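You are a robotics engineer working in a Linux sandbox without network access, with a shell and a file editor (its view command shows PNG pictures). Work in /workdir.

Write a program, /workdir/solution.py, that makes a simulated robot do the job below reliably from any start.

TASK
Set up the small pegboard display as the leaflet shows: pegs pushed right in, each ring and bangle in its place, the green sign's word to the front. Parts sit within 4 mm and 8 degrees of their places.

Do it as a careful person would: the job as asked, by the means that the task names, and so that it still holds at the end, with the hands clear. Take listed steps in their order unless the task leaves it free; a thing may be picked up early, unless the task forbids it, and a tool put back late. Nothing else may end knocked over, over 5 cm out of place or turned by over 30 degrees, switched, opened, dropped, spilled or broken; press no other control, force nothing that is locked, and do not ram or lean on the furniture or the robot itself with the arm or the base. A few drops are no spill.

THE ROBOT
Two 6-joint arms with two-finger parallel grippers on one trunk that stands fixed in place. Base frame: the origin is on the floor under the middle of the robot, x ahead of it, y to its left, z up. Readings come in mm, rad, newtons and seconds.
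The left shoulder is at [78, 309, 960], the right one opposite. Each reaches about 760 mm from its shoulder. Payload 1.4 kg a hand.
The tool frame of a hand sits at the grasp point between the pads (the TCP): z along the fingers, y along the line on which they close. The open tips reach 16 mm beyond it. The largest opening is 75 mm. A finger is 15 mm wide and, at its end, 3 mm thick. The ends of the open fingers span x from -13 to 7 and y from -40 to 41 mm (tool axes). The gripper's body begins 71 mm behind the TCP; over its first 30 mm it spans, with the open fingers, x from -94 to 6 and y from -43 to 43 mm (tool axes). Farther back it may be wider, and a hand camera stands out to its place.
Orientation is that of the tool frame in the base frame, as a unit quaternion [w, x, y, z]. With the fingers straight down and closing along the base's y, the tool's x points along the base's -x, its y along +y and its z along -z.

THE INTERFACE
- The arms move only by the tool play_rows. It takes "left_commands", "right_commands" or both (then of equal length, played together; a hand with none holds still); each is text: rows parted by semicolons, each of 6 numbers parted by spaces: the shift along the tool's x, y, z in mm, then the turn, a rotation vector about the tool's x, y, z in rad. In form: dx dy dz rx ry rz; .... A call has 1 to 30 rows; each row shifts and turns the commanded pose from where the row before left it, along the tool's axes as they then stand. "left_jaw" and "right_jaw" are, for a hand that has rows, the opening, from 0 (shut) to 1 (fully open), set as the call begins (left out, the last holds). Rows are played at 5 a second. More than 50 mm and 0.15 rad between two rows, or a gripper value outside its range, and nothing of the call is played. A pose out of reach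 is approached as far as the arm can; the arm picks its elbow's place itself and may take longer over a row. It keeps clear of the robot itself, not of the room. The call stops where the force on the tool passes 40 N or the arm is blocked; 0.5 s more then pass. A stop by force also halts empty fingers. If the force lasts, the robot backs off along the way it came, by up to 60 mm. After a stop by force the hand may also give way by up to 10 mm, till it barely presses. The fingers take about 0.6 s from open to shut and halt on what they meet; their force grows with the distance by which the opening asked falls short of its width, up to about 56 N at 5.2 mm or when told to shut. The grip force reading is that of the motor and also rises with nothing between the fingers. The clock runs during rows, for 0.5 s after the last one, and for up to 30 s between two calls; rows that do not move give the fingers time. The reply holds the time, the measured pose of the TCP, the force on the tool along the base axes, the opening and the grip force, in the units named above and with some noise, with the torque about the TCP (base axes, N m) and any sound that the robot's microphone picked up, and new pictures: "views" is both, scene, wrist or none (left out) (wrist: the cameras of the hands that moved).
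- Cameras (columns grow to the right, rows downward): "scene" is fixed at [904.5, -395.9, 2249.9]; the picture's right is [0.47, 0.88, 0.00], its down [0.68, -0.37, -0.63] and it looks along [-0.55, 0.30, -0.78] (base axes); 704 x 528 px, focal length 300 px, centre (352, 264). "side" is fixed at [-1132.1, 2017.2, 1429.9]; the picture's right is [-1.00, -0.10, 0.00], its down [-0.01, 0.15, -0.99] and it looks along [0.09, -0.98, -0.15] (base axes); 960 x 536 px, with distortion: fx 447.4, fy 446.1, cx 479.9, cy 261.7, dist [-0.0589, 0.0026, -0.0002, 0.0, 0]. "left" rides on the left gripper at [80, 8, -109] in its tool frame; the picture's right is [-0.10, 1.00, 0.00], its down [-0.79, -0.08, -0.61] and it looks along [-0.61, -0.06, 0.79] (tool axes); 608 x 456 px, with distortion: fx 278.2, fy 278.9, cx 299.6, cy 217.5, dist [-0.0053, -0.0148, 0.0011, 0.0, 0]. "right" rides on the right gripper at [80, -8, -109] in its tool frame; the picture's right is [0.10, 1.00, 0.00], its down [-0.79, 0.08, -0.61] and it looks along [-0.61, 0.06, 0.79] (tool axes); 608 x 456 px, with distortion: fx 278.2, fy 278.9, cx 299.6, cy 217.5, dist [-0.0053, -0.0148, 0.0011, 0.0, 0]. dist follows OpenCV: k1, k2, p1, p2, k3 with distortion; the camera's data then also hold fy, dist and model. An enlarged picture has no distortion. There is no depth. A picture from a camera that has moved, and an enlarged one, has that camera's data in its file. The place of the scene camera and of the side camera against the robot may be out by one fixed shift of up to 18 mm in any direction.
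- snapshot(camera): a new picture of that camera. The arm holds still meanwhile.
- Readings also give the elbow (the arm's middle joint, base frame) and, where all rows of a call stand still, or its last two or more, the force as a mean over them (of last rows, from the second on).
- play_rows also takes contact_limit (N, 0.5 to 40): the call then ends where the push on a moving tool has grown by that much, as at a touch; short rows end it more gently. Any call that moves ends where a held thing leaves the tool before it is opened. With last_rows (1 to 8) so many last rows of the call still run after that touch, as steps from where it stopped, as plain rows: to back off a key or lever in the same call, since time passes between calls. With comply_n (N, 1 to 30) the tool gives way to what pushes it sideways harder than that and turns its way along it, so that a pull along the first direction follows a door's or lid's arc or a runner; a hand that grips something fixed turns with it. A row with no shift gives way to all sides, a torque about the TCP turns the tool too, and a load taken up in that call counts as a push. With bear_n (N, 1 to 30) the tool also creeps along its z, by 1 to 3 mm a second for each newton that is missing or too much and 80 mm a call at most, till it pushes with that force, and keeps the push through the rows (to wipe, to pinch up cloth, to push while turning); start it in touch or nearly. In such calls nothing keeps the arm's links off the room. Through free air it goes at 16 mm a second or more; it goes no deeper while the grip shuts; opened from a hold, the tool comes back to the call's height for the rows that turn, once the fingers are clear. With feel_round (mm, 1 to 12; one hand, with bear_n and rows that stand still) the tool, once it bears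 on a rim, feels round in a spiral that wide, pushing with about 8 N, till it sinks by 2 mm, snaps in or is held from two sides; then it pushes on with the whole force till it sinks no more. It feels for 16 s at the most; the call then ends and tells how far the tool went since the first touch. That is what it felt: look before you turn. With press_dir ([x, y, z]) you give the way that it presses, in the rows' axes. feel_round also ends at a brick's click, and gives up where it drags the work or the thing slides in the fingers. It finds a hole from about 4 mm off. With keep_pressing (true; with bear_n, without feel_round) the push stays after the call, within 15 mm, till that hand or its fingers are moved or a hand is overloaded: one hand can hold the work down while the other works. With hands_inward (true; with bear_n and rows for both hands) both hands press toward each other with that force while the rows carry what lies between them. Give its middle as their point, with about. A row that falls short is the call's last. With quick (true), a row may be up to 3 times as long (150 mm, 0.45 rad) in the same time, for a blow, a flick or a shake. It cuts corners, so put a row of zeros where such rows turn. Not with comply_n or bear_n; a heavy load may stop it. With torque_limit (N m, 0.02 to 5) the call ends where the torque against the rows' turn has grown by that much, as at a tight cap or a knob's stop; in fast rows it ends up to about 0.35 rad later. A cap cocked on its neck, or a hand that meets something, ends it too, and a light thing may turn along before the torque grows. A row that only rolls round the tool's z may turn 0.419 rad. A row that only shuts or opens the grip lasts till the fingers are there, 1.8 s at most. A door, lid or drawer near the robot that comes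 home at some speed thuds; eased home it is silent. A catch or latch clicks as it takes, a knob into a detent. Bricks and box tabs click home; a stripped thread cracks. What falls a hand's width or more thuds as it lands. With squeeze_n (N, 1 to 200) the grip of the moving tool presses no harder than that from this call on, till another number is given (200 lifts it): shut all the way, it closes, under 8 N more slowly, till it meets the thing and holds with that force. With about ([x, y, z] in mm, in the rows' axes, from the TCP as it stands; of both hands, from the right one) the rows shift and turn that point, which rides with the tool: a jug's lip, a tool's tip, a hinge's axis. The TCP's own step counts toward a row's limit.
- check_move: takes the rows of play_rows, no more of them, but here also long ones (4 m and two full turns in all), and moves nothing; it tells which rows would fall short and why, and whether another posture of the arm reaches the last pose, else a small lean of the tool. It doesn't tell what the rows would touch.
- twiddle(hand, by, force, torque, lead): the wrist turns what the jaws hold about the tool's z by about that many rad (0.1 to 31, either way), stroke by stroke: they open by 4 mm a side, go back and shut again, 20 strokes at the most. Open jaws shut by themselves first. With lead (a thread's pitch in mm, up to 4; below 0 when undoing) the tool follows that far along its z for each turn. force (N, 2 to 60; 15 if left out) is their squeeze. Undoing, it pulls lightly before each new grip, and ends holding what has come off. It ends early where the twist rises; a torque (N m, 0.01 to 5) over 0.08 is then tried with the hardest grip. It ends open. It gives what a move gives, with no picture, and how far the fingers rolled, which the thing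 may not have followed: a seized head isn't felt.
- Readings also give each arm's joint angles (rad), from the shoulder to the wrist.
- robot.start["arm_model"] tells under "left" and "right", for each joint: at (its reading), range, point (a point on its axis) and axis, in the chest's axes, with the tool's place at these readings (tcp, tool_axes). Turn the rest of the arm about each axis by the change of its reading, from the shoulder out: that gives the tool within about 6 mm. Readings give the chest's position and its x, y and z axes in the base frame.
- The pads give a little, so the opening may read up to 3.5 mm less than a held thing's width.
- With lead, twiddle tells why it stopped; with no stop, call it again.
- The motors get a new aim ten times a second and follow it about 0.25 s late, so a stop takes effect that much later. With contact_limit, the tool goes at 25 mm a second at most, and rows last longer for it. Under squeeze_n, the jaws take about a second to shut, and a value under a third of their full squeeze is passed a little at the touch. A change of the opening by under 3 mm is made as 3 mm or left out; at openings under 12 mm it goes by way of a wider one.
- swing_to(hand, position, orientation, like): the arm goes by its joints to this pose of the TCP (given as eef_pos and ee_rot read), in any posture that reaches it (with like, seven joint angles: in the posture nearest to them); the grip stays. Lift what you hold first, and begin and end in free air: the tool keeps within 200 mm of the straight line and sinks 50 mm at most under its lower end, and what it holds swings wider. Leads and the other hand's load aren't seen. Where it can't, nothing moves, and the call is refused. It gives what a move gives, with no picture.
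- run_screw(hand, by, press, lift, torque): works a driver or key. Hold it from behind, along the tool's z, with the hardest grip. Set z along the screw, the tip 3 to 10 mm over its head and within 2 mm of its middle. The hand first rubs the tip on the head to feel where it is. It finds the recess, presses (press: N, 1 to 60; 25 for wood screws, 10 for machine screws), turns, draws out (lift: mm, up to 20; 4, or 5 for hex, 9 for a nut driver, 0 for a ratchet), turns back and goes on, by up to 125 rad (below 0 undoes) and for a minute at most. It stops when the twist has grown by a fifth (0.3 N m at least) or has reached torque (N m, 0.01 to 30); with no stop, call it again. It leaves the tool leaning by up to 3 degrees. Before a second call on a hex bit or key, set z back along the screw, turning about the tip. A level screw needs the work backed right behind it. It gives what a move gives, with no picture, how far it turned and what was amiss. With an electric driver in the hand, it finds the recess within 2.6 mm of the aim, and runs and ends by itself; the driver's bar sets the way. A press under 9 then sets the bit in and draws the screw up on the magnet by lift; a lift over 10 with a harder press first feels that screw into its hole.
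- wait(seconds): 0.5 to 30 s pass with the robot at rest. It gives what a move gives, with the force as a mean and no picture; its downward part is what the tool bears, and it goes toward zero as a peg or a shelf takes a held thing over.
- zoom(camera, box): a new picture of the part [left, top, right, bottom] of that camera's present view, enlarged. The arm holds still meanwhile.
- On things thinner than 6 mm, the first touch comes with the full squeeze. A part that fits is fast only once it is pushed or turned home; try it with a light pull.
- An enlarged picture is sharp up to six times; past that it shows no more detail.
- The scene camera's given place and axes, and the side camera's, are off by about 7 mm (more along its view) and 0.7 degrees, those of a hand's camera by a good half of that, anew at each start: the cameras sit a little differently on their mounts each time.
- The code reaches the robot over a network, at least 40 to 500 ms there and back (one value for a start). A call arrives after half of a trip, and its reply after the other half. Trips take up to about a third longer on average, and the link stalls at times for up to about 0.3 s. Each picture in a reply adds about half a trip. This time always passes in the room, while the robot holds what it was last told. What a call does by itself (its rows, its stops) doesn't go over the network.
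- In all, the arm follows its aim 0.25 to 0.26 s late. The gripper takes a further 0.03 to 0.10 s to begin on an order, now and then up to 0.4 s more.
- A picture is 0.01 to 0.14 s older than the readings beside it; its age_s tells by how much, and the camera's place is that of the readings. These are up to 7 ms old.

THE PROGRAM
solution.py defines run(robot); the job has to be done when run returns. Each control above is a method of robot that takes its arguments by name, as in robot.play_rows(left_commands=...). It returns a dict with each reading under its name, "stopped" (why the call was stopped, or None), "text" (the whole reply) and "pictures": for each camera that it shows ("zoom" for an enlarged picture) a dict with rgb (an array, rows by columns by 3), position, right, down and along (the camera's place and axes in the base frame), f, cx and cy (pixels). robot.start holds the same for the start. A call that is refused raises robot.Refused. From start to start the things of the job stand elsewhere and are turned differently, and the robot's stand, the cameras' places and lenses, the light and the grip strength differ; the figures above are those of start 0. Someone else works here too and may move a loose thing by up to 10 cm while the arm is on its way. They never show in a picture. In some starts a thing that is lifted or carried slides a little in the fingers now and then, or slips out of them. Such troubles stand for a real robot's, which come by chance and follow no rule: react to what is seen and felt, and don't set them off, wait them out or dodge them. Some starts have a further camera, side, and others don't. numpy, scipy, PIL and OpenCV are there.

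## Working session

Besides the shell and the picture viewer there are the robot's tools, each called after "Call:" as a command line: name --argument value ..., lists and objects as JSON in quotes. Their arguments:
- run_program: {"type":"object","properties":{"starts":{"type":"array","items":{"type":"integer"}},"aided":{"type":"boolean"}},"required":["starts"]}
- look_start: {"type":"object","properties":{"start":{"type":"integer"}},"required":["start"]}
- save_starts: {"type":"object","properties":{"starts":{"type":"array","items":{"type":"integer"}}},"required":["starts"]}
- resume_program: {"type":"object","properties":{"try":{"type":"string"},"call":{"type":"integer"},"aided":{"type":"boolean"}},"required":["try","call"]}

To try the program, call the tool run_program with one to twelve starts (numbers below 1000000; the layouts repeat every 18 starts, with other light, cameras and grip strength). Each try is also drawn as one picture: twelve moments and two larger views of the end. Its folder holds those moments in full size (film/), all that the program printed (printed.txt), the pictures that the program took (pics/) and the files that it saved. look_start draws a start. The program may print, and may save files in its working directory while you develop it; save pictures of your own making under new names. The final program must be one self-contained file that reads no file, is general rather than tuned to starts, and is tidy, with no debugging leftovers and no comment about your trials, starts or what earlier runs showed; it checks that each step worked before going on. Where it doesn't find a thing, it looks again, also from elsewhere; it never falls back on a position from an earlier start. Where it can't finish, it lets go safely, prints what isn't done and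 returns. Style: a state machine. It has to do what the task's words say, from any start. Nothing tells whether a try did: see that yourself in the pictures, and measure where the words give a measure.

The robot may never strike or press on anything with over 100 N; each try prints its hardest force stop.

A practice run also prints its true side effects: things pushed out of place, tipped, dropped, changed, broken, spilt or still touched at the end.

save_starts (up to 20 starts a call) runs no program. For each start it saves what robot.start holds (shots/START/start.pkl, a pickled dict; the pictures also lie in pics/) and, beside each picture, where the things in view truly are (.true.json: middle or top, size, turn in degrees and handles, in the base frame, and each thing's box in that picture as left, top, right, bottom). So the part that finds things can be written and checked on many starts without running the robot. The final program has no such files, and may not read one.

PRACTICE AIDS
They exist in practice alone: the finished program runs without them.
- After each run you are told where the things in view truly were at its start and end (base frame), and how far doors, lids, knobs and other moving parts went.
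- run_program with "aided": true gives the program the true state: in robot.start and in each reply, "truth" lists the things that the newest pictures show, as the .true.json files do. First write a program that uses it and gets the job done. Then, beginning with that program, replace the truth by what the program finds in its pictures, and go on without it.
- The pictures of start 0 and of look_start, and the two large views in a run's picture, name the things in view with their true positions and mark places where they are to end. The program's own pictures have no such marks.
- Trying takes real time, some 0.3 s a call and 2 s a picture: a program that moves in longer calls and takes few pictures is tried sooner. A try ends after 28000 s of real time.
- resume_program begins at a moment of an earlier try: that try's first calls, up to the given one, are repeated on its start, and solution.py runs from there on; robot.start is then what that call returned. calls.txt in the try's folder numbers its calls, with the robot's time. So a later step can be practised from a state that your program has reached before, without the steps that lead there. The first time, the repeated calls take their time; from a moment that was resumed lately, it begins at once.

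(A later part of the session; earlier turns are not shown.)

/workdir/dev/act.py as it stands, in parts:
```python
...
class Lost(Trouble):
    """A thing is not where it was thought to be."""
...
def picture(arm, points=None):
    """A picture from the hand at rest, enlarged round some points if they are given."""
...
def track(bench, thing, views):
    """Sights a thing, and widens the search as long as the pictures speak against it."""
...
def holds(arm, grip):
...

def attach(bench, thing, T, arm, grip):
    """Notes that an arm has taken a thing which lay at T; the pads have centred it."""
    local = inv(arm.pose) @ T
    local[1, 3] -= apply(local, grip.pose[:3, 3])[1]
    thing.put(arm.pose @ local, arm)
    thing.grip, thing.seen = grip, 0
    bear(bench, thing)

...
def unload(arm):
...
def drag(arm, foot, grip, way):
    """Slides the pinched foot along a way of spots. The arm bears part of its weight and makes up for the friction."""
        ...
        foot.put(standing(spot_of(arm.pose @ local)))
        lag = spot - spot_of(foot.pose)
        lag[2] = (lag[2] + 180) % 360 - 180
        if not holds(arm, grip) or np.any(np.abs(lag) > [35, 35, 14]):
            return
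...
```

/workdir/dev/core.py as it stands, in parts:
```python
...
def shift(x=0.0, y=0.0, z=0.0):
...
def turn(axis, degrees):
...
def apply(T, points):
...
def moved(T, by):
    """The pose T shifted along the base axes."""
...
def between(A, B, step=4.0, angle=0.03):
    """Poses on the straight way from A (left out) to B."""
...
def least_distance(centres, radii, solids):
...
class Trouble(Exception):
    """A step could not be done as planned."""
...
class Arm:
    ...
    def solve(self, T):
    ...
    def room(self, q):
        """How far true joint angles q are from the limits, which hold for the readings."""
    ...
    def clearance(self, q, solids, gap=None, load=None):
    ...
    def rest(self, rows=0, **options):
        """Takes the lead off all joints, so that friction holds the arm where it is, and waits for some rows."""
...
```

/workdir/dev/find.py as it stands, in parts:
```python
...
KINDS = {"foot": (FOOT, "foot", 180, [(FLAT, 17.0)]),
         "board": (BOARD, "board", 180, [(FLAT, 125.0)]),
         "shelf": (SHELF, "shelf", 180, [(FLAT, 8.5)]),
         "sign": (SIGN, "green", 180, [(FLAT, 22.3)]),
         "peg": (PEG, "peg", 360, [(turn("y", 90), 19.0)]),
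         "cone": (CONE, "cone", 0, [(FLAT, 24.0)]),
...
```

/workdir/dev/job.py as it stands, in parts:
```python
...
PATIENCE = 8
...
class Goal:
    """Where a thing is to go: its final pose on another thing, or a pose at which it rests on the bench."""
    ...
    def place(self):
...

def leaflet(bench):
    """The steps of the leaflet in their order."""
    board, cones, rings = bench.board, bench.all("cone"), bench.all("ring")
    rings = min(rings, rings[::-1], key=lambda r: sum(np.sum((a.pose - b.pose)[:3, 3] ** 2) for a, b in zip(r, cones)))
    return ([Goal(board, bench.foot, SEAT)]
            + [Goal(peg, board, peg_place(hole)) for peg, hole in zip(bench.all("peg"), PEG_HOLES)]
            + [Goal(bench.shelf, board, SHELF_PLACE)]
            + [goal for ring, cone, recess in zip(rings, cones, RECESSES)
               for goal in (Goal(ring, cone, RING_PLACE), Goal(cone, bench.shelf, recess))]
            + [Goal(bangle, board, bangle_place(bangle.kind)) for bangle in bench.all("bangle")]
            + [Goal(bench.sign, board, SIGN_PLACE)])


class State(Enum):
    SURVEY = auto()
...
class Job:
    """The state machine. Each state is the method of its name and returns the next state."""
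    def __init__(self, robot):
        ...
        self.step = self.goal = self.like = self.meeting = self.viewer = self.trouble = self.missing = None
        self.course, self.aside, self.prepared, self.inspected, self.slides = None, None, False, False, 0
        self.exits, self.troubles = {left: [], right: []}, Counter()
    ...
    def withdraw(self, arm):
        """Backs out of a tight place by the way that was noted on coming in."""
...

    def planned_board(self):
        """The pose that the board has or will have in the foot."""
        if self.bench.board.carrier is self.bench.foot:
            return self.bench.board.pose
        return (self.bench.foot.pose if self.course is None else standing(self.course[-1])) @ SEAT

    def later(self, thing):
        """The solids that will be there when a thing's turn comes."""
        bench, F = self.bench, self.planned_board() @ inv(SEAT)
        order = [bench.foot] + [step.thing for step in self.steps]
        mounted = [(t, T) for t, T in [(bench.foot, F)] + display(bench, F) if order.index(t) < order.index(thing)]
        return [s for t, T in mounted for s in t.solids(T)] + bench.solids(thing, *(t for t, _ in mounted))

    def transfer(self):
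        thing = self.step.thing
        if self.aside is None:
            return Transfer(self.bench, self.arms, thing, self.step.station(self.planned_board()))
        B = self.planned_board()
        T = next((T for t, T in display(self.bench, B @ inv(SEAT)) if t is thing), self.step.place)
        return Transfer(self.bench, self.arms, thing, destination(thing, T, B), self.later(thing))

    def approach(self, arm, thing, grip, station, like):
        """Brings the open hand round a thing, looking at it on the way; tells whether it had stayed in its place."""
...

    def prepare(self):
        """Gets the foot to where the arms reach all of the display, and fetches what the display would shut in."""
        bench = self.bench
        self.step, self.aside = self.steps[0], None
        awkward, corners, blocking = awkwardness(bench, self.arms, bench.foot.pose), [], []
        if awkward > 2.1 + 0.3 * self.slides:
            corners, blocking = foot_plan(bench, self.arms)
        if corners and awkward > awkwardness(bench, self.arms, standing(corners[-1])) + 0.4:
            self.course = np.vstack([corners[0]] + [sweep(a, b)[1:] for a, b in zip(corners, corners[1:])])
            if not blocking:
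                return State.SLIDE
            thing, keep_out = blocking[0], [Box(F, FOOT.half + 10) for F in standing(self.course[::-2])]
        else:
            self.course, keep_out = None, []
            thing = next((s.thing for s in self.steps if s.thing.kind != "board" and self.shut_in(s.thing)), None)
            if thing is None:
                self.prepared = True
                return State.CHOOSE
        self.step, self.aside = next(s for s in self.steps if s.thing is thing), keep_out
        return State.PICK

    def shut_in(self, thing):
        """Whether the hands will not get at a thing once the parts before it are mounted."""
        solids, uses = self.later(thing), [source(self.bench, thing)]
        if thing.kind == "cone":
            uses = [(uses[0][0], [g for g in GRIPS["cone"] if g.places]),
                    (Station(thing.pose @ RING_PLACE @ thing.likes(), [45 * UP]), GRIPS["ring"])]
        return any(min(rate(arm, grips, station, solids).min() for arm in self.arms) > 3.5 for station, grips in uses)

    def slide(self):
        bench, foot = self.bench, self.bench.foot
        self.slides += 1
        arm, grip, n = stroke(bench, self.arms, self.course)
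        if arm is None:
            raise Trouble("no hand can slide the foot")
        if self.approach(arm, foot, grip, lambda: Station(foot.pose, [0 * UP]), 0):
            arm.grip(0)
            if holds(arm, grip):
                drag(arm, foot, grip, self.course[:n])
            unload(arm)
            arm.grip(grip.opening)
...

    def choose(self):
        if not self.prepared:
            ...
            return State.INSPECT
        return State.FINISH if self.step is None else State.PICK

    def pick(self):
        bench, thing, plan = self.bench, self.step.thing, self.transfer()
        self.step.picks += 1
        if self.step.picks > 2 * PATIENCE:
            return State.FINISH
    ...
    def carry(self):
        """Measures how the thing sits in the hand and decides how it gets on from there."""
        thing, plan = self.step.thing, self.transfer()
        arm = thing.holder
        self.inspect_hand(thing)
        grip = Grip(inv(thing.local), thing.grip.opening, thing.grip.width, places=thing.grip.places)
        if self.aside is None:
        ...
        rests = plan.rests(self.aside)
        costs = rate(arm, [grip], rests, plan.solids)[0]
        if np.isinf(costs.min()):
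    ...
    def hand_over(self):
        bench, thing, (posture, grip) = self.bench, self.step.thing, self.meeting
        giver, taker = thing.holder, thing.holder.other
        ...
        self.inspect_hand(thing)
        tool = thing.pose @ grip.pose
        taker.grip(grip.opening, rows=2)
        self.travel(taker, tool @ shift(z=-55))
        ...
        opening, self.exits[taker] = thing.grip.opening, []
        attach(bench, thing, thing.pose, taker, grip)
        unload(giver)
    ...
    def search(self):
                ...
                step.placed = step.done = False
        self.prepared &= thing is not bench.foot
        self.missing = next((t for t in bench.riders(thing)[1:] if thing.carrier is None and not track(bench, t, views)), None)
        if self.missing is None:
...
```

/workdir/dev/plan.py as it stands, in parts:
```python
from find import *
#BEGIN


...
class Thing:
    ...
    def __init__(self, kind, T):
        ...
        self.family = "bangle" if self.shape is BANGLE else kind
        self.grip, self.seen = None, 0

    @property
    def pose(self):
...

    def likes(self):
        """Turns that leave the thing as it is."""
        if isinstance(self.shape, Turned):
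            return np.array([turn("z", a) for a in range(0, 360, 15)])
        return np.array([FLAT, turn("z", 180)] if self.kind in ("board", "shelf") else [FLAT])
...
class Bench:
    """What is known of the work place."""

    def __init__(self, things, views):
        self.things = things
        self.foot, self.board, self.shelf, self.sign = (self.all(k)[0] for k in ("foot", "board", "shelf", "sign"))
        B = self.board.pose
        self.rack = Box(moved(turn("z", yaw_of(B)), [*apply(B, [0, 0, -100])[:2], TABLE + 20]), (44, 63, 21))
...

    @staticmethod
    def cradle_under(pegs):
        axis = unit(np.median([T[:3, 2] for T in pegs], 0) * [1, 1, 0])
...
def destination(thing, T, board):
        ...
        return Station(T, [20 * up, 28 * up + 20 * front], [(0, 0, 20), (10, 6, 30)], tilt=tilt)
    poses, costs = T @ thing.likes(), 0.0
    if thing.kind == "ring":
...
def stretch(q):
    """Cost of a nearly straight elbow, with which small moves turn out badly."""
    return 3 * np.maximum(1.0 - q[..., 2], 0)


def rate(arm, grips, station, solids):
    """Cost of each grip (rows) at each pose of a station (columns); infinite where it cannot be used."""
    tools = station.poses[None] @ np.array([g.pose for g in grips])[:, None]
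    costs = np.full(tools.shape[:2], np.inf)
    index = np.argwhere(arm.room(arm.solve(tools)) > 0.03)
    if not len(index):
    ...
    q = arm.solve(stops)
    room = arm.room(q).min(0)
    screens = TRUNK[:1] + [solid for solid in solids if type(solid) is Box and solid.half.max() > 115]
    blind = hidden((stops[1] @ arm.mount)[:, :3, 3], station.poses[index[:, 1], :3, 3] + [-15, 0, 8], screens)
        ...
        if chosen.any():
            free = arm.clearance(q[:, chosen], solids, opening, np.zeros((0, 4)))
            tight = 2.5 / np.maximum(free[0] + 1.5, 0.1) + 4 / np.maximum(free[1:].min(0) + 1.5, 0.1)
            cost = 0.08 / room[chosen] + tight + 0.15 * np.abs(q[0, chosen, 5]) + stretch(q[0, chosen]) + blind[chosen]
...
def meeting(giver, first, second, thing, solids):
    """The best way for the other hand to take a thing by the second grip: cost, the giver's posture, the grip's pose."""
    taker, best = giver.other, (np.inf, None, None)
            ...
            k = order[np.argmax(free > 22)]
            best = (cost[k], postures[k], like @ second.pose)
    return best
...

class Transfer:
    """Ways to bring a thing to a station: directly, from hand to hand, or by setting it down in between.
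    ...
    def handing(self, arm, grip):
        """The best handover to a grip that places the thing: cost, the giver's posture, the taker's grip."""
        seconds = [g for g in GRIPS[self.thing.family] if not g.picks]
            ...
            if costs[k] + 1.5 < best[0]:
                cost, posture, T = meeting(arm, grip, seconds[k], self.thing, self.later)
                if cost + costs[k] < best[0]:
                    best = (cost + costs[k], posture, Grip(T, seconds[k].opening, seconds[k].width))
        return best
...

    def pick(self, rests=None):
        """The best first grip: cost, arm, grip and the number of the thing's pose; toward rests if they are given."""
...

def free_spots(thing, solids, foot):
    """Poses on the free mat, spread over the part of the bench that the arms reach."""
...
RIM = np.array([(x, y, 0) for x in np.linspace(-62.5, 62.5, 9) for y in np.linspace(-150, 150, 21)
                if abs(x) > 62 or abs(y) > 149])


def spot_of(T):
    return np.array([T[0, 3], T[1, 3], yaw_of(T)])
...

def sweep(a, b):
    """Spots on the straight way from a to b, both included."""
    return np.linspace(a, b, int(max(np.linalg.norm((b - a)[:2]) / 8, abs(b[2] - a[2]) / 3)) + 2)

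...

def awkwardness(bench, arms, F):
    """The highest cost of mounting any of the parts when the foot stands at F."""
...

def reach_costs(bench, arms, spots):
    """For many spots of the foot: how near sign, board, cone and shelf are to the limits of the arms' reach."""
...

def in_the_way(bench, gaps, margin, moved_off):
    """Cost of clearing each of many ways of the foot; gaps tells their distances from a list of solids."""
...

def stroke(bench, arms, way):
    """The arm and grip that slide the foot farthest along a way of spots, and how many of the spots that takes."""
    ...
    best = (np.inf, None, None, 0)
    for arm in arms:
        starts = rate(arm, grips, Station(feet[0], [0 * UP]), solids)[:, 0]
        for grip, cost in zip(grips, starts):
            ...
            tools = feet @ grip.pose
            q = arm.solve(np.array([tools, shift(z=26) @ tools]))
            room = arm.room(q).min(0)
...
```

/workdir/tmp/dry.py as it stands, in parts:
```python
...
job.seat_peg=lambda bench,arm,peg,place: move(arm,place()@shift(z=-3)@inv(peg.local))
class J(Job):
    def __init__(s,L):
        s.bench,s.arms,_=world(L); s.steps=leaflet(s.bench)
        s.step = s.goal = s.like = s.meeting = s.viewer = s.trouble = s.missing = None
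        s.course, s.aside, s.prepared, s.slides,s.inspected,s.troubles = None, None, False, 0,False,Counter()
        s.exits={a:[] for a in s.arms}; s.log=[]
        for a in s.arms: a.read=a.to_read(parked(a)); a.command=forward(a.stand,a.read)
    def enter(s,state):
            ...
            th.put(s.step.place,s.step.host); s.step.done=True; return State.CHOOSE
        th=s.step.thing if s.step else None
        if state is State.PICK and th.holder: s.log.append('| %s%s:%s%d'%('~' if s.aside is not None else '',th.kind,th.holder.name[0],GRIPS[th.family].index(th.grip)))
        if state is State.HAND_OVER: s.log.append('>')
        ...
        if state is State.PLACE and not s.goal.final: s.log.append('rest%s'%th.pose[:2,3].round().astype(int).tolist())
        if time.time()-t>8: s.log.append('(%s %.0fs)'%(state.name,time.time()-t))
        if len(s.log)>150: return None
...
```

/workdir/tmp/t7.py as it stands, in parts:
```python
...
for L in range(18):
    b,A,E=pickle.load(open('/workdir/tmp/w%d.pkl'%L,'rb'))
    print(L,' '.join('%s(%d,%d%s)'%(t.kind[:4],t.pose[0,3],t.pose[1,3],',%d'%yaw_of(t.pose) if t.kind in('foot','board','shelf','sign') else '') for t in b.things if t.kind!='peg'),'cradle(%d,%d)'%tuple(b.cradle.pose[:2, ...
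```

```bash
cd /workdir/tmp; cp -r ../dev dev_bak_0529; cat > e1.py <<'EOT'
from ed import *
sub('plan.py',
'''    def likes(self):
        """Turns that leave the thing as it is."""
        if isinstance(self.shape, Turned):
            return np.array([turn("z", a) for a in range(0, 360, 15)])''',
'''    def likes(self, step=15):
        """Turns that leave the thing as it is."""
        if isinstance(self.shape, Turned):
            return np.array([turn("z", a) for a in range(0, 360, step)])''',
'''    """What is known of the work place."""

    def __init__(self, things, views):
        self.things = things
        self.foot, self.board, self.shelf, self.sign = (self.all(k)[0] for k in ("foot", "board", "shelf", "sign"))
''',
'''    """What is known of the work place. The things are listed in the order in which they are mounted."""

    def __init__(self, things, views):
        self.things = things
        self.foot, self.board, self.shelf, self.sign = (self.all(k)[0] for k in ("foot", "board", "shelf", "sign"))
        self.put_in_order()
''',
'''    @staticmethod
    def cradle_under(pegs):''',
'''    def put_in_order(self):
        """The pegs nearest the display go first, before the upper ones hang over them; each cone gets the nearer ring."""
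        pegs = sorted(self.all("peg"), key=lambda peg: -peg.pose[:2, 3] @ (1, 0.35))
        cones, rings = sorted(self.all("cone"), key=lambda cone: -cone.pose[1, 3]), self.all("ring")
        rings = min(rings, rings[::-1], key=lambda r: sum(np.sum((a.pose - b.pose)[:3, 3] ** 2) for a, b in zip(r, cones)))
        self.things = [self.foot, self.board, *pegs, self.shelf, rings[0], cones[0], rings[1], cones[1],
                       *self.all("bangle"), self.sign]

    @staticmethod
    def cradle_under(pegs):''',
'''    poses, costs = T @ thing.likes(), 0.0''','''    poses, costs = T @ thing.likes(5 if thing.holder else 15), 0.0''',
'''    return 3 * np.maximum(1.0 - q[..., 2], 0)''','''    return 5 * np.maximum(1.05 - q[..., 2], 0) + 1.2 * np.maximum(1.35 - q[..., 2], 0)''',
'''def rate(arm, grips, station, solids):
    """Cost of each grip (rows) at each pose of a station (columns); infinite where it cannot be used."""''',
'''def rate(arm, grips, station, solids, ease=0.0):
    """Cost of each grip (rows) at each pose of a station (columns); infinite where it cannot be used.

    With an ease of 1 no margins are left."""''',
'''    index = np.argwhere(arm.room(arm.solve(tools)) > 0.03)''','''    index = np.argwhere(arm.room(arm.solve(tools)) > 0.03 * (1 - ease))''',
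'''    room = arm.room(q).min(0)
    screens = TRUNK''','''    room = arm.room(q).min(0) + 0.035 * ease
    screens = TRUNK''',
'''            free = arm.clearance(q[:, chosen], solids, opening, np.zeros((0, 4)))
''','''            free = arm.clearance(q[:, chosen], solids, opening, np.zeros((0, 4))) + 2.5 * ease
''')
cut('plan.py','class Transfer:','def free_spots','''def ringing(bench, arms, cone, poses, solids):
    """Cost of putting its ring on a cone that stands at each of some poses."""
    ring, costs = bench.things[bench.things.index(cone) - 1], []
    station = Station([T @ RING_PLACE @ ring.likes(30) for T in poses], [45 * UP])
    for arm in arms:
        fetching = min(rate(arm, GRIPS["ring"], Station(ring.pose @ ring.likes(30), [20 * UP]), []).min(), 3)
        costs.append(rate(arm, GRIPS["ring"], station, solids).min(0).reshape(len(poses), -1).min(1) + fetching / 2)
    return np.min(costs, 0)


class Transfer:
    """Ways to bring a thing to a station: directly, from hand to hand, or by setting it down in between.

    The solids are those of the moment; later are those that will be there when it goes on from a rest."""

    def __init__(self, bench, arms, thing, goal, later=None, ease=0.0):
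        self.bench, self.arms, self.thing, self.goal, self.ease = bench, arms, thing, goal, ease
        self.solids = bench.solids(thing)
        self.later = self.solids if later is None else later
        self.known = {}

    def placing(self, arm, grips):
        return np.where([[g.places] for g in grips], rate(arm, grips, self.goal, self.later, self.ease), np.inf)

    def handing(self, arm, grip):
        """The best handover to a grip that places the thing: cost, the giver's posture, the taker's grip."""
        seconds = [g for g in GRIPS[self.thing.family] if not g.picks]
        if arm not in self.known:
            self.known[arm] = self.placing(arm.other, seconds).min(1) + self.wear(arm.other, seconds) if seconds else []
        costs, best = self.known[arm], (np.inf, None, None, None)
        for k in np.argsort(costs):
            if costs[k] + 1.5 < best[0]:
                cost, posture, T = meeting(arm, grip, seconds[k], self.thing, self.later)
                if cost + costs[k] < best[0]:
                    best = (cost + costs[k], posture, seconds[k], T)
        return best

    def wear(self, arm, grips):
        """Grips that have been tried on the thing give way to others."""
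        return np.array([0.5 * self.thing.tried[arm, grip] for grip in grips])

    def onward(self, arm, grips, spent):
        """Cost of finishing from each grip without setting the thing down; hopeless ones are left out."""
        costs = self.placing(arm, grips).min(1)
        for k in np.argsort(spent):
            if np.isinf(costs[k]) and spent[k] + 3 < np.min(spent + costs):
                costs[k] = self.handing(arm, grips[k])[0] + 1
        return costs

    def going_on(self, poses):
        """Cost of taking the thing up from each of some poses on the bench and mounting it."""
        thing, bench = self.thing, self.bench
        stations = [lying(thing, T) for T in poses]
        station = Station([s.poses for s in stations], stations[0].way, stations[0].hovers)
        grips = [g for g in GRIPS[thing.family] if g.picks and (g.places or thing.kind != "cone")]
        costs = np.full(len(poses), np.inf)
        for arm in self.arms:
            picks = rate(arm, grips, station, self.later).reshape(len(grips), len(poses), -1).min(2)
            costs = np.minimum(costs, (picks + np.minimum(self.onward(arm, grips, picks.min(1)), 12)[:, None]).min(0))
        if thing.kind == "cone" and len(bench.riders(thing)) == 1:
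            costs += ringing(bench, self.arms, thing, poses, self.later)
        return costs

    def rests(self, keep_out=None):
        """A station of free places to set the thing down, each with the cost of going on from there."""
        spots = free_spots(self.thing, self.solids + self.later + (keep_out or []), self.bench.foot.pose)
        if not spots:
            raise Trouble("there is no free place for the %s" % self.thing.kind)
        stations = [lying(self.thing, T) for T in spots]
        costs = np.repeat(np.minimum(self.going_on(spots), 20), len(stations[0].poses))
        return Station([s.poses for s in stations], stations[0].way, stations[0].hovers, costs)

    def pick(self, rests=None):
        """The best first grip: cost, arm, grip and the number of the thing's pose; toward rests if they are given."""
        (start, grips), best = source(self.bench, self.thing), (np.inf, None, None, None)
        for arm in self.arms:
            picks = rate(arm, grips, start, self.solids, self.ease)
            spent = picks.min(1) + self.wear(arm, grips)
            if np.isinf(spent.min()) or any(t.holder is arm for t in self.bench.things):
                continue
            costs = spent + (self.onward(arm, grips, spent) if rests is None else rate(arm, grips, rests, self.solids).min(1))
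            k = int(np.argmin(costs))
            if costs[k] < best[0]:
                best = (costs[k], arm, grips[k], int(picks[k].argmin()))
        return best


''')
sub('plan.py','''        self.grip, self.seen = None, 0
''','''        self.grip, self.seen, self.tried = None, 0, Counter()
''','from find import *\n','from find import *\nfrom collections import Counter\n')
cut('plan.py','def awkwardness','def reach_costs','''def later(bench, feet, thing, gone=()):
    """The solids that will be there when a thing's turn comes, for some poses that the foot may then have."""
    earlier = bench.things[:bench.things.index(thing)]
    mounted = [(t, T) for F in feet for t, T in [(bench.foot, F)] + display(bench, F) if t in earlier]
    return [s for t, T in mounted for s in t.solids(T)] + bench.solids(thing, *earlier, *gone)


def taking(bench, arms, F, thing, gone=()):
    """Cost of taking a thing up when its turn comes, if the board is put into the foot at F."""
    solids = later(bench, [F, F @ DRIFT], thing, gone)
    return min(rate(arm, source(bench, thing)[1], lying(thing), solids).min() for arm in arms)


def awkwardness(bench, arms, F, gone=()):
    """Cost of building the display with the foot at F: for the parts that are hard to mount and those it shuts in."""
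    total, loose = 0.0, bench.things[2:]
    hard = [bench.board, bench.shelf, *bench.all("cone"), bench.all("bangle")[-1], bench.sign]
    for thing in hard[::-1]:
        grips = board_grips(bench, arms[0]) if thing is bench.board else [g for g in GRIPS[thing.family] if g.places]
        costs = []
        for S in [F] if thing is bench.board else [F, F @ DRIFT]:
            station, solids = destination(thing, dict(display(bench, S))[thing], S @ SEAT), later(bench, [S], thing, loose)
            costs.append(min(rate(arm, grips, station, solids).min() for arm in arms))
        total += max(costs) * (1.0 if thing in (bench.board, bench.sign) else 0.6)
        if np.isinf(total):
            return total
    for thing in loose:
        if thing not in gone and Box(F, FOOT.half).distance(thing.pose[:3, 3]) < 130:
            total += BOTHER.get(thing.kind, 1.2) * np.clip((taking(bench, arms, F, thing, gone) - 1.5) / (SHUT_IN - 1.5), 0, 1)
    return total


''')
cut('plan.py','def in_the_way','def stroke','''def in_the_way(bench, gaps, margin, gone=()):
    """Cost of clearing each of many ways of the foot, and which ways each thing blocks.

    gaps tells the distances of the ways from a list of solids."""
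    fixed = gaps([bench.rack, bench.cradle] + bench.clutter[:1] + bench.board.solids())
    cost = np.where(fixed > margin - 4, 6 / np.maximum(fixed, 1), np.inf)
    blockers = {}
    for thing in bench.things[2:]:
        if thing not in gone:
            gap = gaps(thing.solids())
            blockers[thing] = gap < margin
            cost += np.where(gap < margin, BOTHER.get(thing.kind, 1.2), 0.3 * (gap < 20))
    return cost, blockers


def rim_gaps(ways):
    """Gives the least distances from some solids that the foot has on each of some ways of spots."""
    T = standing(ways)
    points = (RIM @ np.swapaxes(T[..., :3, :3], -1, -2) + T[..., None, :3, 3] - 11 * UP).reshape(len(ways), -1, 3)
    return lambda solids: least_distance(points, np.zeros(points.shape[1]), solids)


def slide_gaps(start, goals):
    return rim_gaps(start + (goals - start)[:, None] * np.linspace(0.15, 1, 7)[:, None])


def turning_place(bench, here):
    """The best spot for turning the foot round, and the things that are in the way of that."""
    spots = np.array([(x, y, here[2]) for x in np.arange(500, 680, 6.0) for y in here[1] + np.arange(-150, 151, 10.0)])
    middles, slides = standing(spots)[:, None, :3, 3] - 11 * UP, slide_gaps(here, spots)

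    def gaps(solids):
        return np.minimum(slides(solids), np.min([s.distance(middles)[:, 0] for s in solids], 0) - np.hypot(62.5, 150))

    cost, blockers = in_the_way(bench, gaps, 12)
    cost += np.linalg.norm(spots[:, :2] - here[:2], axis=1) / 150 + np.abs(spots[:, 0] - 560) / 60
    k = int(np.argmin(cost))
    if np.isinf(cost[k]):
        raise Trouble("there is no room to turn the foot round")
    return spots[k], [t for t in blockers if blockers[t][k]]


def foot_plan(bench, arms, reluctance):
    """The spots through which to slide the foot; none if that gains less than the reluctance."""
    start = spot_of(bench.foot.pose)
    corners, gone = [], []
    if abs(start[2]) > 75:
        centre, gone = turning_place(bench, start)
        start = np.r_[centre[:2], 24.0]
        corners = [centre, start]
    goals = np.array([(x, y, a) for x in np.arange(476, 680, 8.0) for y in start[1] + np.arange(-135, 136, 15.0)
                      for a in np.arange(-4, 45, 4.0)])
    reach = reach_costs(bench, arms, goals)
    goals, reach = goals[np.isfinite(reach)], reach[np.isfinite(reach)]
    cost, blockers = in_the_way(bench, slide_gaps(start, goals), 10, gone)
    cost += np.linalg.norm((goals - start) / [150, 150, 60], axis=1)
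    best, promise = (np.inf if corners else awkwardness(bench, arms, bench.foot.pose) - reluctance, []), cost + reach
    for _ in range(45):
        if np.isinf(promise.min(initial=np.inf)):
            break
        k = int(np.argmin(promise))
        moved_off = gone + [t for t in blockers if blockers[t][k]]
        total = cost[k] + awkwardness(bench, arms, standing(goals[k]), moved_off)
        best = min(best, (total, corners + [goals[k]]), key=lambda b: b[0])
        # The next trials go elsewhere, the more so the worse this one is.
        nearness = np.exp(-np.sum(((goals - goals[k]) / [14, 28, 6]) ** 2, 1))
        promise += nearness * (0.3 + (min(total - best[0], 3) if np.isfinite(total) else 3))
        promise[k] = np.inf
    if np.isinf(best[0]):
        raise Trouble("there is no place for the foot at which the arms reach all of the display")
    return best[1]


''')
sub('plan.py','''def spot_of(T):''','''# How far the foot may give way while the board is worked into its slot.
DRIFT = shift(-11, 8) @ turn("z", 1.5)
# The cost of moving a thing aside, and the cost of taking it up from which on it counts as shut in.
BOTHER, SHUT_IN = {"sign": 2.5, "shelf": 2.0, "peg": 5.0}, 3.5


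def spot_of(T):''',
''' if abs(x) > 62 or abs(y) > 149])


''',''' if abs(x) > 62 or abs(y) > 149])
''',
'''    return np.linspace(a, b, int(max(np.linalg.norm((b - a)[:2]) / 8, abs(b[2] - a[2]) / 3)) + 2)''',
'''    way = spot_gap(a, b)
    return a + np.linspace(0, way, int(max(np.linalg.norm(way[:2]) / 8, abs(way[2]) / 3)) + 2)''',
'''def sweep(a, b):''','''def spot_gap(a, b):
    return np.r_[b[:2] - a[:2], (b[2] - a[2] + 180) % 360 - 180]


def sweep(a, b):''',
'''    for arm in arms:
        starts = rate(arm, grips, Station(feet[0], [0 * UP]), solids)[:, 0]''','''    for arm in [a for a in arms if not any(t.holder is a for t in bench.things)]:
        starts = rate(arm, grips, Station(feet[0], [0 * UP]), solids)[:, 0]''',
'''np.array([tools, shift(z=26) @ tools]))''','''np.array([tools, shift(z=26) @ tools, shift(z=58) @ tools]))''')
sub('act.py','''        lag = spot - spot_of(foot.pose)
        lag[2] = (lag[2] + 180) % 360 - 180
''','''        lag = spot_gap(spot_of(foot.pose), spot)
''','''def attach(bench, thing, T, arm, grip):
    """Notes that an arm has taken a thing which lay at T; the pads have centred it."""
    local = inv(arm.pose) @ T
    local[1, 3] -= apply(local, grip.pose[:3, 3])[1]
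    thing.put(arm.pose @ local, arm)
    thing.grip, thing.seen = grip, 0''','''def attach(bench, thing, T, arm, grip):
    """Notes that an arm has taken a thing which lay at T; the pads have centred it."""
    local = inv(arm.pose) @ T
    local[1, 3] -= apply(local, grip.pose[:3, 3])[1]
    thing.put(arm.pose @ local, arm)
    thing.grip, thing.seen = grip, 0
    thing.tried[arm, grip] += 1''')
sub('plan.py','''                cost, posture, T = meeting(arm, grip, seconds[k], self.thing, self.later)
                if cost + costs[k] < best[0]:
                    best = (cost + costs[k], posture, seconds[k], T)''','''                cost, posture, like = meeting(arm, grip, seconds[k], self.thing, self.later)
                if cost + costs[k] < best[0]:
                    best = (cost + costs[k], posture, seconds[k], like)''',
'''best = (cost[k], postures[k], like @ second.pose)''','''best = (cost[k], postures[k], like)''',
'''cost, the giver's posture, the grip's pose."""''','''cost, the giver's posture, the thing's like."""''',
'''cost, the giver's posture, the taker's grip."""''','''cost, the giver's posture, the taker's grip, its like."""''')
cut('job.py','def leaflet','class State','''def leaflet(bench):
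    """The steps of the leaflet in their order."""
    board, cones, rings = bench.board, bench.all("cone"), bench.all("ring")
    return ([Goal(board, bench.foot, SEAT)]
            + [Goal(peg, board, peg_place(hole)) for peg, hole in zip(bench.all("peg"), PEG_HOLES)]
            + [Goal(bench.shelf, board, SHELF_PLACE)]
            + [goal for ring, cone, recess in zip(rings, cones, RECESSES)
               for goal in (Goal(ring, cone, RING_PLACE), Goal(cone, bench.shelf, recess))]
            + [Goal(bangle, board, bangle_place(bangle.kind)) for bangle in bench.all("bangle")]
            + [Goal(bench.sign, board, SIGN_PLACE)])


''')
cut('job.py','    def planned_board','    def approach','''    def planned_board(self):
        """The pose that the board has or will have in the foot."""
        if self.bench.board.carrier is self.bench.foot:
            return self.bench.board.pose
        return (standing(self.corners[-1]) if self.corners else self.bench.foot.pose) @ SEAT

    def step_of(self, thing):
        return next(step for step in self.steps if step.thing is thing)

    def transfer(self, ease=0.0):
        """The planner for the thing in turn; if that is only being moved aside, it plans ahead for its real turn."""
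        bench, thing, B = self.bench, self.step.thing, self.planned_board()
        if self.aside is None:
            return Transfer(bench, self.arms, thing, self.step.station(B), ease=ease)
        F = B @ inv(SEAT)
        feet = [F] if bench.board.carrier is bench.foot else [F, F @ DRIFT]
        T = dict(display(bench, F)).get(thing, self.step.place)
        return Transfer(bench, self.arms, thing, destination(thing, T, B), later(bench, feet, thing), ease)

''')
cut('job.py','    def prepare','    def choose','''    def prepare(self):
        """Gets the foot to where the arms reach all of the display, and fetches what the display would shut in."""
        bench, here = self.bench, spot_of(self.bench.foot.pose)
        self.step, self.aside = self.steps[0], None
        if self.corners is None:
            self.corners = foot_plan(bench, self.arms, 0.6 + 0.2 * self.slides)
        while self.corners and np.all(np.abs(spot_gap(here, self.corners[0])) < np.array([5, 7, 2]) * (1 + self.slides / 10)):
            self.corners.pop(0)
        self.course = [here]
        for corner in self.corners:
            self.course += list(sweep(self.course[-1], corner)[1:])
        blocked = in_the_way(bench, rim_gaps([self.course[2:]]), 8)[1] if len(self.course) > 2 else {}
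        F, keep_out = standing(self.course[-1]), [Box(S, FOOT.half + 10) for S in standing(self.course[::-2])]
        for step in sorted(self.steps[1:], key=lambda s: not blocked.get(s.thing, False)):
            if blocked.get(step.thing) or (step.picks < 2 and taking(bench, self.arms, F, step.thing) > SHUT_IN):
                if Transfer(bench, self.arms, step.thing, None, ease=0.5).can_take():
                    self.step, self.aside = step, keep_out
                    return State.PICK
        self.prepared = not self.corners
        return State.CHOOSE if self.prepared else State.SLIDE

    def slide(self):
        bench, foot = self.bench, self.bench.foot
        self.slides += 1
        arm, grip, n = stroke(bench, self.arms, self.course)
        corners, self.corners = self.corners, None
        if arm is None or self.slides > 3 * PATIENCE:
            raise Trouble("no hand can slide the foot")
        if self.approach(arm, foot, grip, lambda: Station(foot.pose, [0 * UP]), 0):
            arm.grip(0)
            if holds(arm, grip):
                drag(arm, foot, grip, self.course[:n])
            unload(arm)
            arm.grip(grip.opening)
            self.exits[arm] = [moved(arm.pose, d) for d in ABOVE]
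            self.withdraw(arm)
            if not track(bench, foot, [picture(arm)]):
                raise Lost(foot)
            if np.all(np.abs(spot_gap(spot_of(foot.pose), self.course[n - 1])) < (15, 15, 8)):
                passed = [any(np.allclose(spot_gap(c, spot), 0) for spot in self.course[:n]) for c in corners[:-1]]
                self.corners = corners[sum(passed):]
        return State.PREPARE

''')
sub('job.py','''        self.course, self.aside, self.prepared, self.inspected, self.slides = None, None, False, False, 0''',
'''        self.corners, self.course, self.aside, self.prepared, self.inspected, self.slides = None, [], None, False, False, 0''',
'''        return State.FINISH if self.step is None else State.PICK

    def pick(self):
        bench, thing, plan = self.bench, self.step.thing, self.transfer()
        self.step.picks += 1
''','''        if self.step is not None and self.step.thing.kind == "ring" and self.stands_badly(self.step.host):
            self.step, self.aside = self.step_of(self.step.host), []
        return State.FINISH if self.step is None else State.PICK

    def stands_badly(self, cone):
        """Whether a cone had better be moved before it gets its ring."""
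        bench, step = self.bench, self.step_of(cone)
        if cone.carrier is not None or step.picks > 1:
            return False
        plan = Transfer(bench, self.arms, cone, step.station(bench.board.pose))
        cost = plan.going_on([cone.pose])[0]
        return cost > 5 and plan.pick(plan.rests())[0] < cost

    def pick(self):
        bench, thing, plan = self.bench, self.step.thing, self.transfer(min(self.troubles[self.step] / 2, 1))
        self.step.picks += 1
''',
'''        thing, plan = self.step.thing, self.transfer()
        arm = thing.holder
        self.inspect_hand(thing)
''','''        thing, plan = self.step.thing, self.transfer(min(0.7 + self.troubles[self.step] / 4, 1.2))
        arm = thing.holder
        self.inspect_hand(thing)
''','''        costs = rate(arm, [grip], rests, plan.solids)[0]''','''        costs = rate(arm, [grip], rests, plan.solids, plan.ease)[0]''',
'''        bench, thing, (posture, grip) = self.bench, self.step.thing, self.meeting''','''        bench, thing, (posture, grip, like) = self.bench, self.step.thing, self.meeting''',
'''        tool = thing.pose @ grip.pose
        taker.grip(grip.opening, rows=2)''','''        tool = thing.pose @ like @ grip.pose
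        taker.grip(grip.opening, rows=2)''',
'''        tool = thing.pose @ grip.pose
        close_in''','''        tool = thing.pose @ like @ grip.pose
        close_in''','''attach(bench, thing, thing.pose, taker, grip)''','''attach(bench, thing, thing.pose @ like, taker, grip)''',
'''        self.prepared &= thing is not bench.foot
''','''        if thing is bench.foot:
            self.prepared, self.corners = False, None
''')
sub('plan.py','''    def pick(self, rests=None):''','''    def can_take(self):
        start, grips = source(self.bench, self.thing)
        return any(np.isfinite(rate(arm, grips, start, self.solids, self.ease).min()) for arm in self.arms)

    def pick(self, rests=None):''')
EOT
python e1.py; grep -n "likes\|like\b" ../dev/job.py | head -30
```

```text
55:            angle = min(np.degrees(np.linalg.norm(log((off @ like)[:3, :3]))) for like in self.thing.likes())
100:        self.step = self.goal = self.like = self.meeting = self.viewer = self.trouble = self.missing = None
157:    def approach(self, arm, thing, grip, station, like):
164:            before, stops = thing.pose, station().backed(station().poses[like] @ grip.pose)
176:        tool = station().poses[like] @ grip.pose
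331:        cost, arm, grip, like = plan.pick() if self.aside is None else (np.inf, None, None, None)
333:            cost, arm, grip, like = plan.pick(plan.rests(self.aside))
336:        if not self.approach(arm, thing, grip, lambda: source(bench, thing)[0], like):
343:        attach(bench, thing, station.poses[like], arm, grip)
357:                self.goal, self.like = self.step, int(costs.argmin())
366:        self.goal, self.like = Goal(thing, None, rests.poses[costs.argmin()]), 0
370:        bench, thing, (posture, grip, like) = self.bench, self.step.thing, self.meeting
374:        tool = thing.pose @ like @ grip.pose
380:        tool = thing.pose @ like @ grip.pose
387:        attach(bench, thing, thing.pose @ like, taker, grip)
402:            return [moved(station().poses[self.like] @ inv(thing.local), d) for d in station().way]
415:        place = station().poses[self.like]
422:            seat_peg(bench, arm, thing, lambda: station().poses[self.like])
445:            cost, arm, grip, like = self.transfer().pick()
449:            hovers = list(station.backed(station.poses[like] @ grip.pose))
603:        spots = [T @ like for T in free_spots(thing, solids, self.bench.foot.pose) for like in thing.likes()]
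```

```bash
cd /workdir/tmp; export OMP_NUM_THREADS=1 OPENBLAS_NUM_THREADS=1; cat > ow.py <<'EOT'
"offline world"
from tr import *
from plan import *
def world(L):
    b,A,E=pickle.load(open('/workdir/tmp/w%d.pkl'%L,'rb'))
    for a in A: a.postures=easy_postures(a); a.read=park(a); a.way=np.zeros(6)
    for t in b.things: t.shape=KINDS[t.kind][0]; t.tried=Counter(); t.seen=0
    b.put_in_order()
    return b,A,None
Arm.routes=0; Arm.synchronous=True
EOT
python - <<'EOT'
s=open('dry.py').read()
s=s.replace('''        s.bench,s.arms,_=world(L); s.steps=leaflet(s.bench)
        s.step = s.goal = s.like = s.meeting = s.viewer = s.trouble = s.missing = None
        s.course, s.aside, s.prepared, s.slides,s.inspected,s.troubles = None, None, False, 0,False,Counter()
        s.exits={a:[] for a in s.arms}; s.log=[]
''','''        b,A,_=world(L%18); arms=iter(A); job.Arm=lambda r,n:next(arms); Job.__init__(s,None); job.Arm=Arm
        s.bench=b; s.steps=leaflet(b); s.log=[]; s.rnd=np.random.default_rng(L)
        for a in A: a.base=shift(*s.rnd.normal(0,4,3)*(L>17))@a.base
''')
s=s.replace('''        th=s.step.thing if s.step else None
''','''        th=s.step.thing if s.step else None; r=s.rnd.uniform(-1,1,6)
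        if state in(State.PICK,State.HAND_OVER) and th.holder:
            k={'bangle':(3,1,3,4,4,2),'peg':(1,.3,1,2,4,0)}.get(th.family,(1.5,.3,1.5,1,2,1))*r
            th.local=pose(rot(np.radians(k[3:])),k[:3])@th.local
        if state is State.PLACE and th.kind=='board' and s.goal.final: s.bench.foot.put(s.bench.foot.pose@shift(-8+5*r[0],6+5*r[1])@turn('z',1.2+1.5*r[2]))
        if state is State.SLIDE: s.bench.foot.put(s.bench.foot.pose@shift(3*r[0],3*r[1])@turn('z',r[2]))
        if state is State.PLACE and s.goal.final and th.kind in('ring','cone','sign','board'): s.log.append('q%.1f'%s.last)
''')
s=s.replace("class J(Job):",'''_un=job.unload
def unl(a): J.last=a.q[2]; _un(a)
job.unload=unl
class J(Job):''')
s=s.replace("time.time()-t>8","time.time()-t>15")
open('dry.py','w').write(s)
EOT
(python dry.py 16 5 12 > d1.txt 2>&1 &  python dry.py 17 7 10 > d2.txt 2>&1; wait); cut -c1-900 d1.txt d2.txt
```

```text
L16 (PREPARE 22s) | ~cone:l6 rest[440, 44] slide[580.0, 123.0, 20.0] | board:l7 q1.1 | peg:l4 > | peg:l3 > | peg:l2 > | peg:l2 > | peg:l2 > | peg:r2 > | shelf:l10 > | ring:r3 q1.4 | cone:l2 q1.5 | ~cone:r7 rest[342, 198] | ring:r4 q1.2 | cone:l0 q1.2 | orange:r7 | teal:r7 | pink:l3 | purple:l4 | sign:l2 rest[636, 366] | sign:l4 q1.0 [518, 205] 86s
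L5 (PREPARE 17s) slide[541.0, 14.0, 17.0] | board:l3 q1.1 | peg:l4 > | peg:r4 > | peg:r3 > | peg:r3 > | peg:r2 > | peg:r3 > | shelf:l10 > | ~cone:r7 rest[328, 170] | ring:r3 q1.1 | cone:l1 q1.5 | ~cone:r6 rest[328, 170] | ring:r4 q1.5 | cone:l1 q1.2 | orange:r6 | teal:r0 | pink:r0 | purple:r0 | sign:l4 q1.0 [492, 199] 84s
L12 (PREPARE 19s) | ~cone:r6 rest[412, -26] | ~cone:r7 rest[370, 198] | ~sign:l2 rest[622, 478] slide[571.0, 105.0, 168.0] slide[572.0, 104.0, 90.0] slide[536.0, 89.0, 36.0] | board:l2 q1.4 | peg:r4 > | peg:r3 > | peg:r2 > | peg:r3 > | peg:r2 > | peg:r2 > | shelf:l10 > | ring:r3 q1.7 | cone:l2 q1.5 | ring:r5 q1.5 | cone:l0 q1.4 | orange:r6 | teal:r0 | pink:l3 | purple:r0 | sign:l3 q1.2 [552, 211] 94s
L17 | ~shelf:l2 rest[426, 198] | ~sign:l3 rest[370, 30] slide[572.0, 16.0, 32.0] | board:l3 q1.2 | peg:r5 > | peg:r3 > | peg:r2 > | peg:r2 > | peg:r2 > | peg:r2 > | shelf:l10 > | ~cone:r6 rest[398, 142] | ring:r4 q1.3 | cone:l0 q1.3 | ~cone:r11 rest[398, 142] | ring:r5 q1.6 | cone:l0 q1.1 | orange:r3 | teal:r0 | pink:r0 | purple:r0 | sign:l4 q1.1 [537, 211] 96s
L7 | ~cone:r6 rest[258, 226] slide[499.0, -58.0, 20.0] | board:l2 q1.1 | peg:r2 > | peg:r2 > | peg:r2 > | peg:r2 > | peg:r2 > | peg:r2 > | shelf:r6 > | ring:r4 q1.3 | cone:l1 q1.4 | ~cone:r6 rest[300, 142] | ring:r3 q1.4 | cone:l0 q1.2 | orange:r5 | teal:r0 | pink:l3 | purple:r0 | sign:l4 q1.1 [498, 199] 89s
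L10 
   TROUBLE PREPARE board: there is no place for the foot at which the arms reach all of the display @['prepare', 'foot_plan'] [0, 0] 3s
```

```bash
cd /workdir/tmp; export OMP_NUM_THREADS=1 OPENBLAS_NUM_THREADS=1; (python dry.py 0 1 2 3 4 6 > d1.txt 2>&1 &  python dry.py 8 9 11 13 14 15 > d2.txt 2>&1; wait); cut -c1-900 d1.txt d2.txt | sed 's/| peg:\([lr][0-9]\) >/\1/g'
```

```text
Still running in the background as job /tmp/bash_jobs.1000/4b1cab0f6b2d (pid 23805).
```

```bash
cat /tmp/bash_jobs.1000/4b1cab0f6b2d/stdout; cd /workdir/tmp; cat tru.py
```

```text
L0 (PREPARE 19s) | ~shelf:l2 rest[412, 282] | ~sign:l3 rest[678, 366] slide[538.0, 79.0, 36.0] | board:l3 q1.6 r4 r3 r3 r2 r2 r2 | shelf:l10 > | ~cone:r8 rest[370, 212] | ring:r4 q1.0 | cone:l1 q1.5 | ring:r4 q1.0 | cone:r7 rest[622, -110] | cone:r7 rest[580, -292] | cone:r6 rest[538, -166] | cone:r6 rest[552, -292] | cone:r5 rest[468, -138] | cone:l6 rest[370, 212] | cone:l1 q1.3 | orange:r5 | teal:r0 | pink:r0 | purple:r2 rest[496, -124] | purple:l4 | sign:l3 q1.2 [637, 247] 107s
L1 (PREPARE 20s) slide[506.0, 76.0, 28.0] | board:l2 q1.5 l2 r3 r3 l2 l2 l2 | shelf:r11 > | ~cone:r7 rest[300, 240] | ring:l3 q2.6 | cone:l1 q1.7 | ~cone:r7 rest[328, 198] | ring:r4 q1.2 | cone:l0 q1.5 | orange:l3 | teal:r0 | pink:l3 | purple:l4 | sign:l3 q1.3 [518, 199] 122s
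L2 (PREPARE 25s) slide[508.0, -24.0, 24.0] | board:l2 q1.2 r2 r2 r2 r2 r2 r2 | shelf:r6 > | ring:r3 q2.3 | cone:r2 q1.3 | ~cone:r6 rest[300, 128] | ring:r3 q1.5 | cone:l0 q1.3 | orange:l3 | teal:r0 | pink:r0 | purple:r0 | sign:l4 q1.2 [478, 193] 95s
L3 (PREPARE 21s) | ~cone:r12 rest[566, -180] slide[597.0, 155.0, 28.0] | board:l3 q1.1 l4 l2 l2 l2 l3 l3 | shelf:l10 > | ~cone:r6 rest[328, 72] | ring:r4 q1.9 | cone:l2 q1.5 | ~cone:r7 rest[356, 198] | ring:r4 q1.3 | cone:l1 q1.4 | orange:r7 | teal:r7 | pink:r1 | purple:r0 | sign:l14 q0.9 [512, 205] 108s
L4 (PREPARE 22s) slide[548.0, -31.0, 25.0] | board:l3 q1.1 r4 r4 r4 r3 r3 r2 | shelf:r11 > | ~cone:r7 rest[328, 114] | ring:r3 q1.5 | cone:l1 q1.3 | ~cone:r7 rest[356, 128] | ~cone:r6 rest[314, 128] | ring:r4 q1.7 | cone:l0 q1.1 | orange:r5 | teal:r0 | pink:r0 | purple:r0 | sign:l4 q1.0 [513, 205] 109s
L6 (PREPARE 19s) slide[491.0, 50.0, 15.0] | board:l2 q1.4 l2 r2 r2 l2 r2 r2 | shelf:l0 rest[300, 170] | shelf:r10 > | ~cone:r6 rest[286, 142] | ring:r3 q1.4 | cone:l2 q1.8 | ~cone:r6 rest[286, 142] | ring:r3 q1.5 | cone:l0 q1.5 | orange:r6 | teal:r0 | pink:l3 | purple:l4 | sign:l3 q1.2 [509, 205] 113s
L8 (PREPARE 19s) | ~cone:l10 rest[244, 310] | ~cone:r7 rest[230, 2] slide[533.0, 74.0, 27.0] | board:l2 q1.4 l3 r4 r4 l2 l2 r4 | shelf:l6 > | ring:r5 q1.0 | cone:l1 q1.6 | ~cone:r6 rest[244, 128] | ring:r3 q1.6 | cone:l1 q1.4 | orange:r6 | teal:r6 | pink:l3 | purple:l4 | sign:l22 q1.0 [511, 205] 104s
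L9 (PREPARE 26s) slide[505.0, -28.0, 13.0] | board:l3 q1.2 r3 r2 r2 r2 r2 r2 | shelf:r7 > | ~cone:r7 rest[356, 114] | ring:r4 q1.7 | cone:l1 q1.5 | ~cone:r6 rest[314, 128] | ring:r3 q1.5 | cone:l1 q1.2 | orange:r5 | teal:r0 | pink:r0 | purple:r7 rest[342, -208] | purple:l4 | sign:l4 q1.1 [516, 205] 125s
L11 (PREPARE 30s) slide[478.0, -7.0, 11.0] | board:l2 q1.3 r3 r3 r2 r2 r3 r4 | shelf:l2 rest[257, 240] | shelf:r11 > | ~cone:r6 rest[244, 184] | ring:r3 q1.4 | cone:l2 q1.6 | ~cone:r6 rest[244, 184] | ring:r3 q1.3 | cone:l1 q1.4 | orange:r5 | teal:r0 | pink:l3 | purple:l4 | sign:l4 q1.4 [511, 205] 144s
L13 (PREPARE 22s) | ~cone:l10 rest[426, 2] slide[549.0, 103.0, 39.0] | board:l2 q1.4 r6 r5 l2 l2 l2 r3 | shelf:l10 > | ring:r5 q2.1 | cone:l2 q1.4 | ~cone:r7 rest[342, 240] | ring:r5 q1.2 | cone:l0 q1.4 | orange:r2 | teal:r1 | pink:r1 | purple:r5 | sign:l3 q1.3 [492, 199] 91s
L14 (PREPARE 33s) slide[556.0, 44.0, 32.0] | board:l2 q1.2 | peg:l4 rest[328, -40] r2 l4 l3 l2 l2 l2 | shelf:l6 > | ~cone:l7 rest[342, 268] | ring:r5 q1.1 | cone:l1 q1.5 | ~cone:l6 rest[370, 310] | ring:l5 q2.6 | cone:l0 q1.3 | orange:l3 | teal:l3 | pink:l3 | purple:l4 | sign:l4 q1.3 [507, 205] 112s
L15 (PREPARE 17s) slide[522.0, 11.0, 16.0] | board:l3 q1.2 l2 r2 r2 l2 r2 r2 | shelf:l5 > | ~cone:r7 rest[244, 156] | ring:r3 q1.5 | cone:l2 q1.5 | ~cone:r6 rest[230, 156] | ring:r3 q1.6 | cone:l1 q1.3 | orange:r6 | teal:r0 | pink:l3 | purple:r5 | sign:l4 q1.1 [493, 199] 94s
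"true offsets of all mounted things in the board's frame"
import sys,pickle; sys.path.insert(0,'/workdir/dev')
from job import *
np.set_printoptions(precision=1,suppress=True,linewidth=200)
def places():
    d={'display peg':[peg_place(h) for h in PEG_HOLES],'ring shelf':[SHELF_PLACE],'ring cone':[SHELF_PLACE@r for r in RECESSES],
       'wide band ring':[SHELF_PLACE@r@RING_PLACE for r in RECESSES],'resin bangle':[bangle_place(c) for c in BANGLE_HOLES],'header sign':[SIGN_PLACE]}
    return {k:np.array([T[:3,3] for T in v]) for k,v in d.items()}
def offsets(truth):
    f=[t for t in truth if t['name']=='display foot']; b=[t for t in truth if t['name']=='small pegboard']
    if not f or not b: return []
    B=pose(p=b[0]['centre'])@turn('z',(f[0]['yaw']+180)%180-90)
    out=[]
    for t in truth:
        if t['name'] in places() and 'centre' in t:
            p=apply(inv(B),t['centre']); d=p-places()[t['name']]; k=np.linalg.norm(d,axis=1).argmin()
            if np.linalg.norm(d[k])<15: out.append((t['name'],k,d[k]))
    return out
if __name__=='__main__':
    for e in pickle.load(open('/workdir/runs/%s/log.pkl'%sys.argv[1],'rb')):
        if e['r'].get('truth') and int(sys.argv[3])<=e['n']<=int(sys.argv[4]):
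            o=[x for x in offsets(e['r']['truth']) if sys.argv[2] in x[0]]
            if o: print(e['n'],*['%d%s'%(k,d) for _,k,d in o])
```

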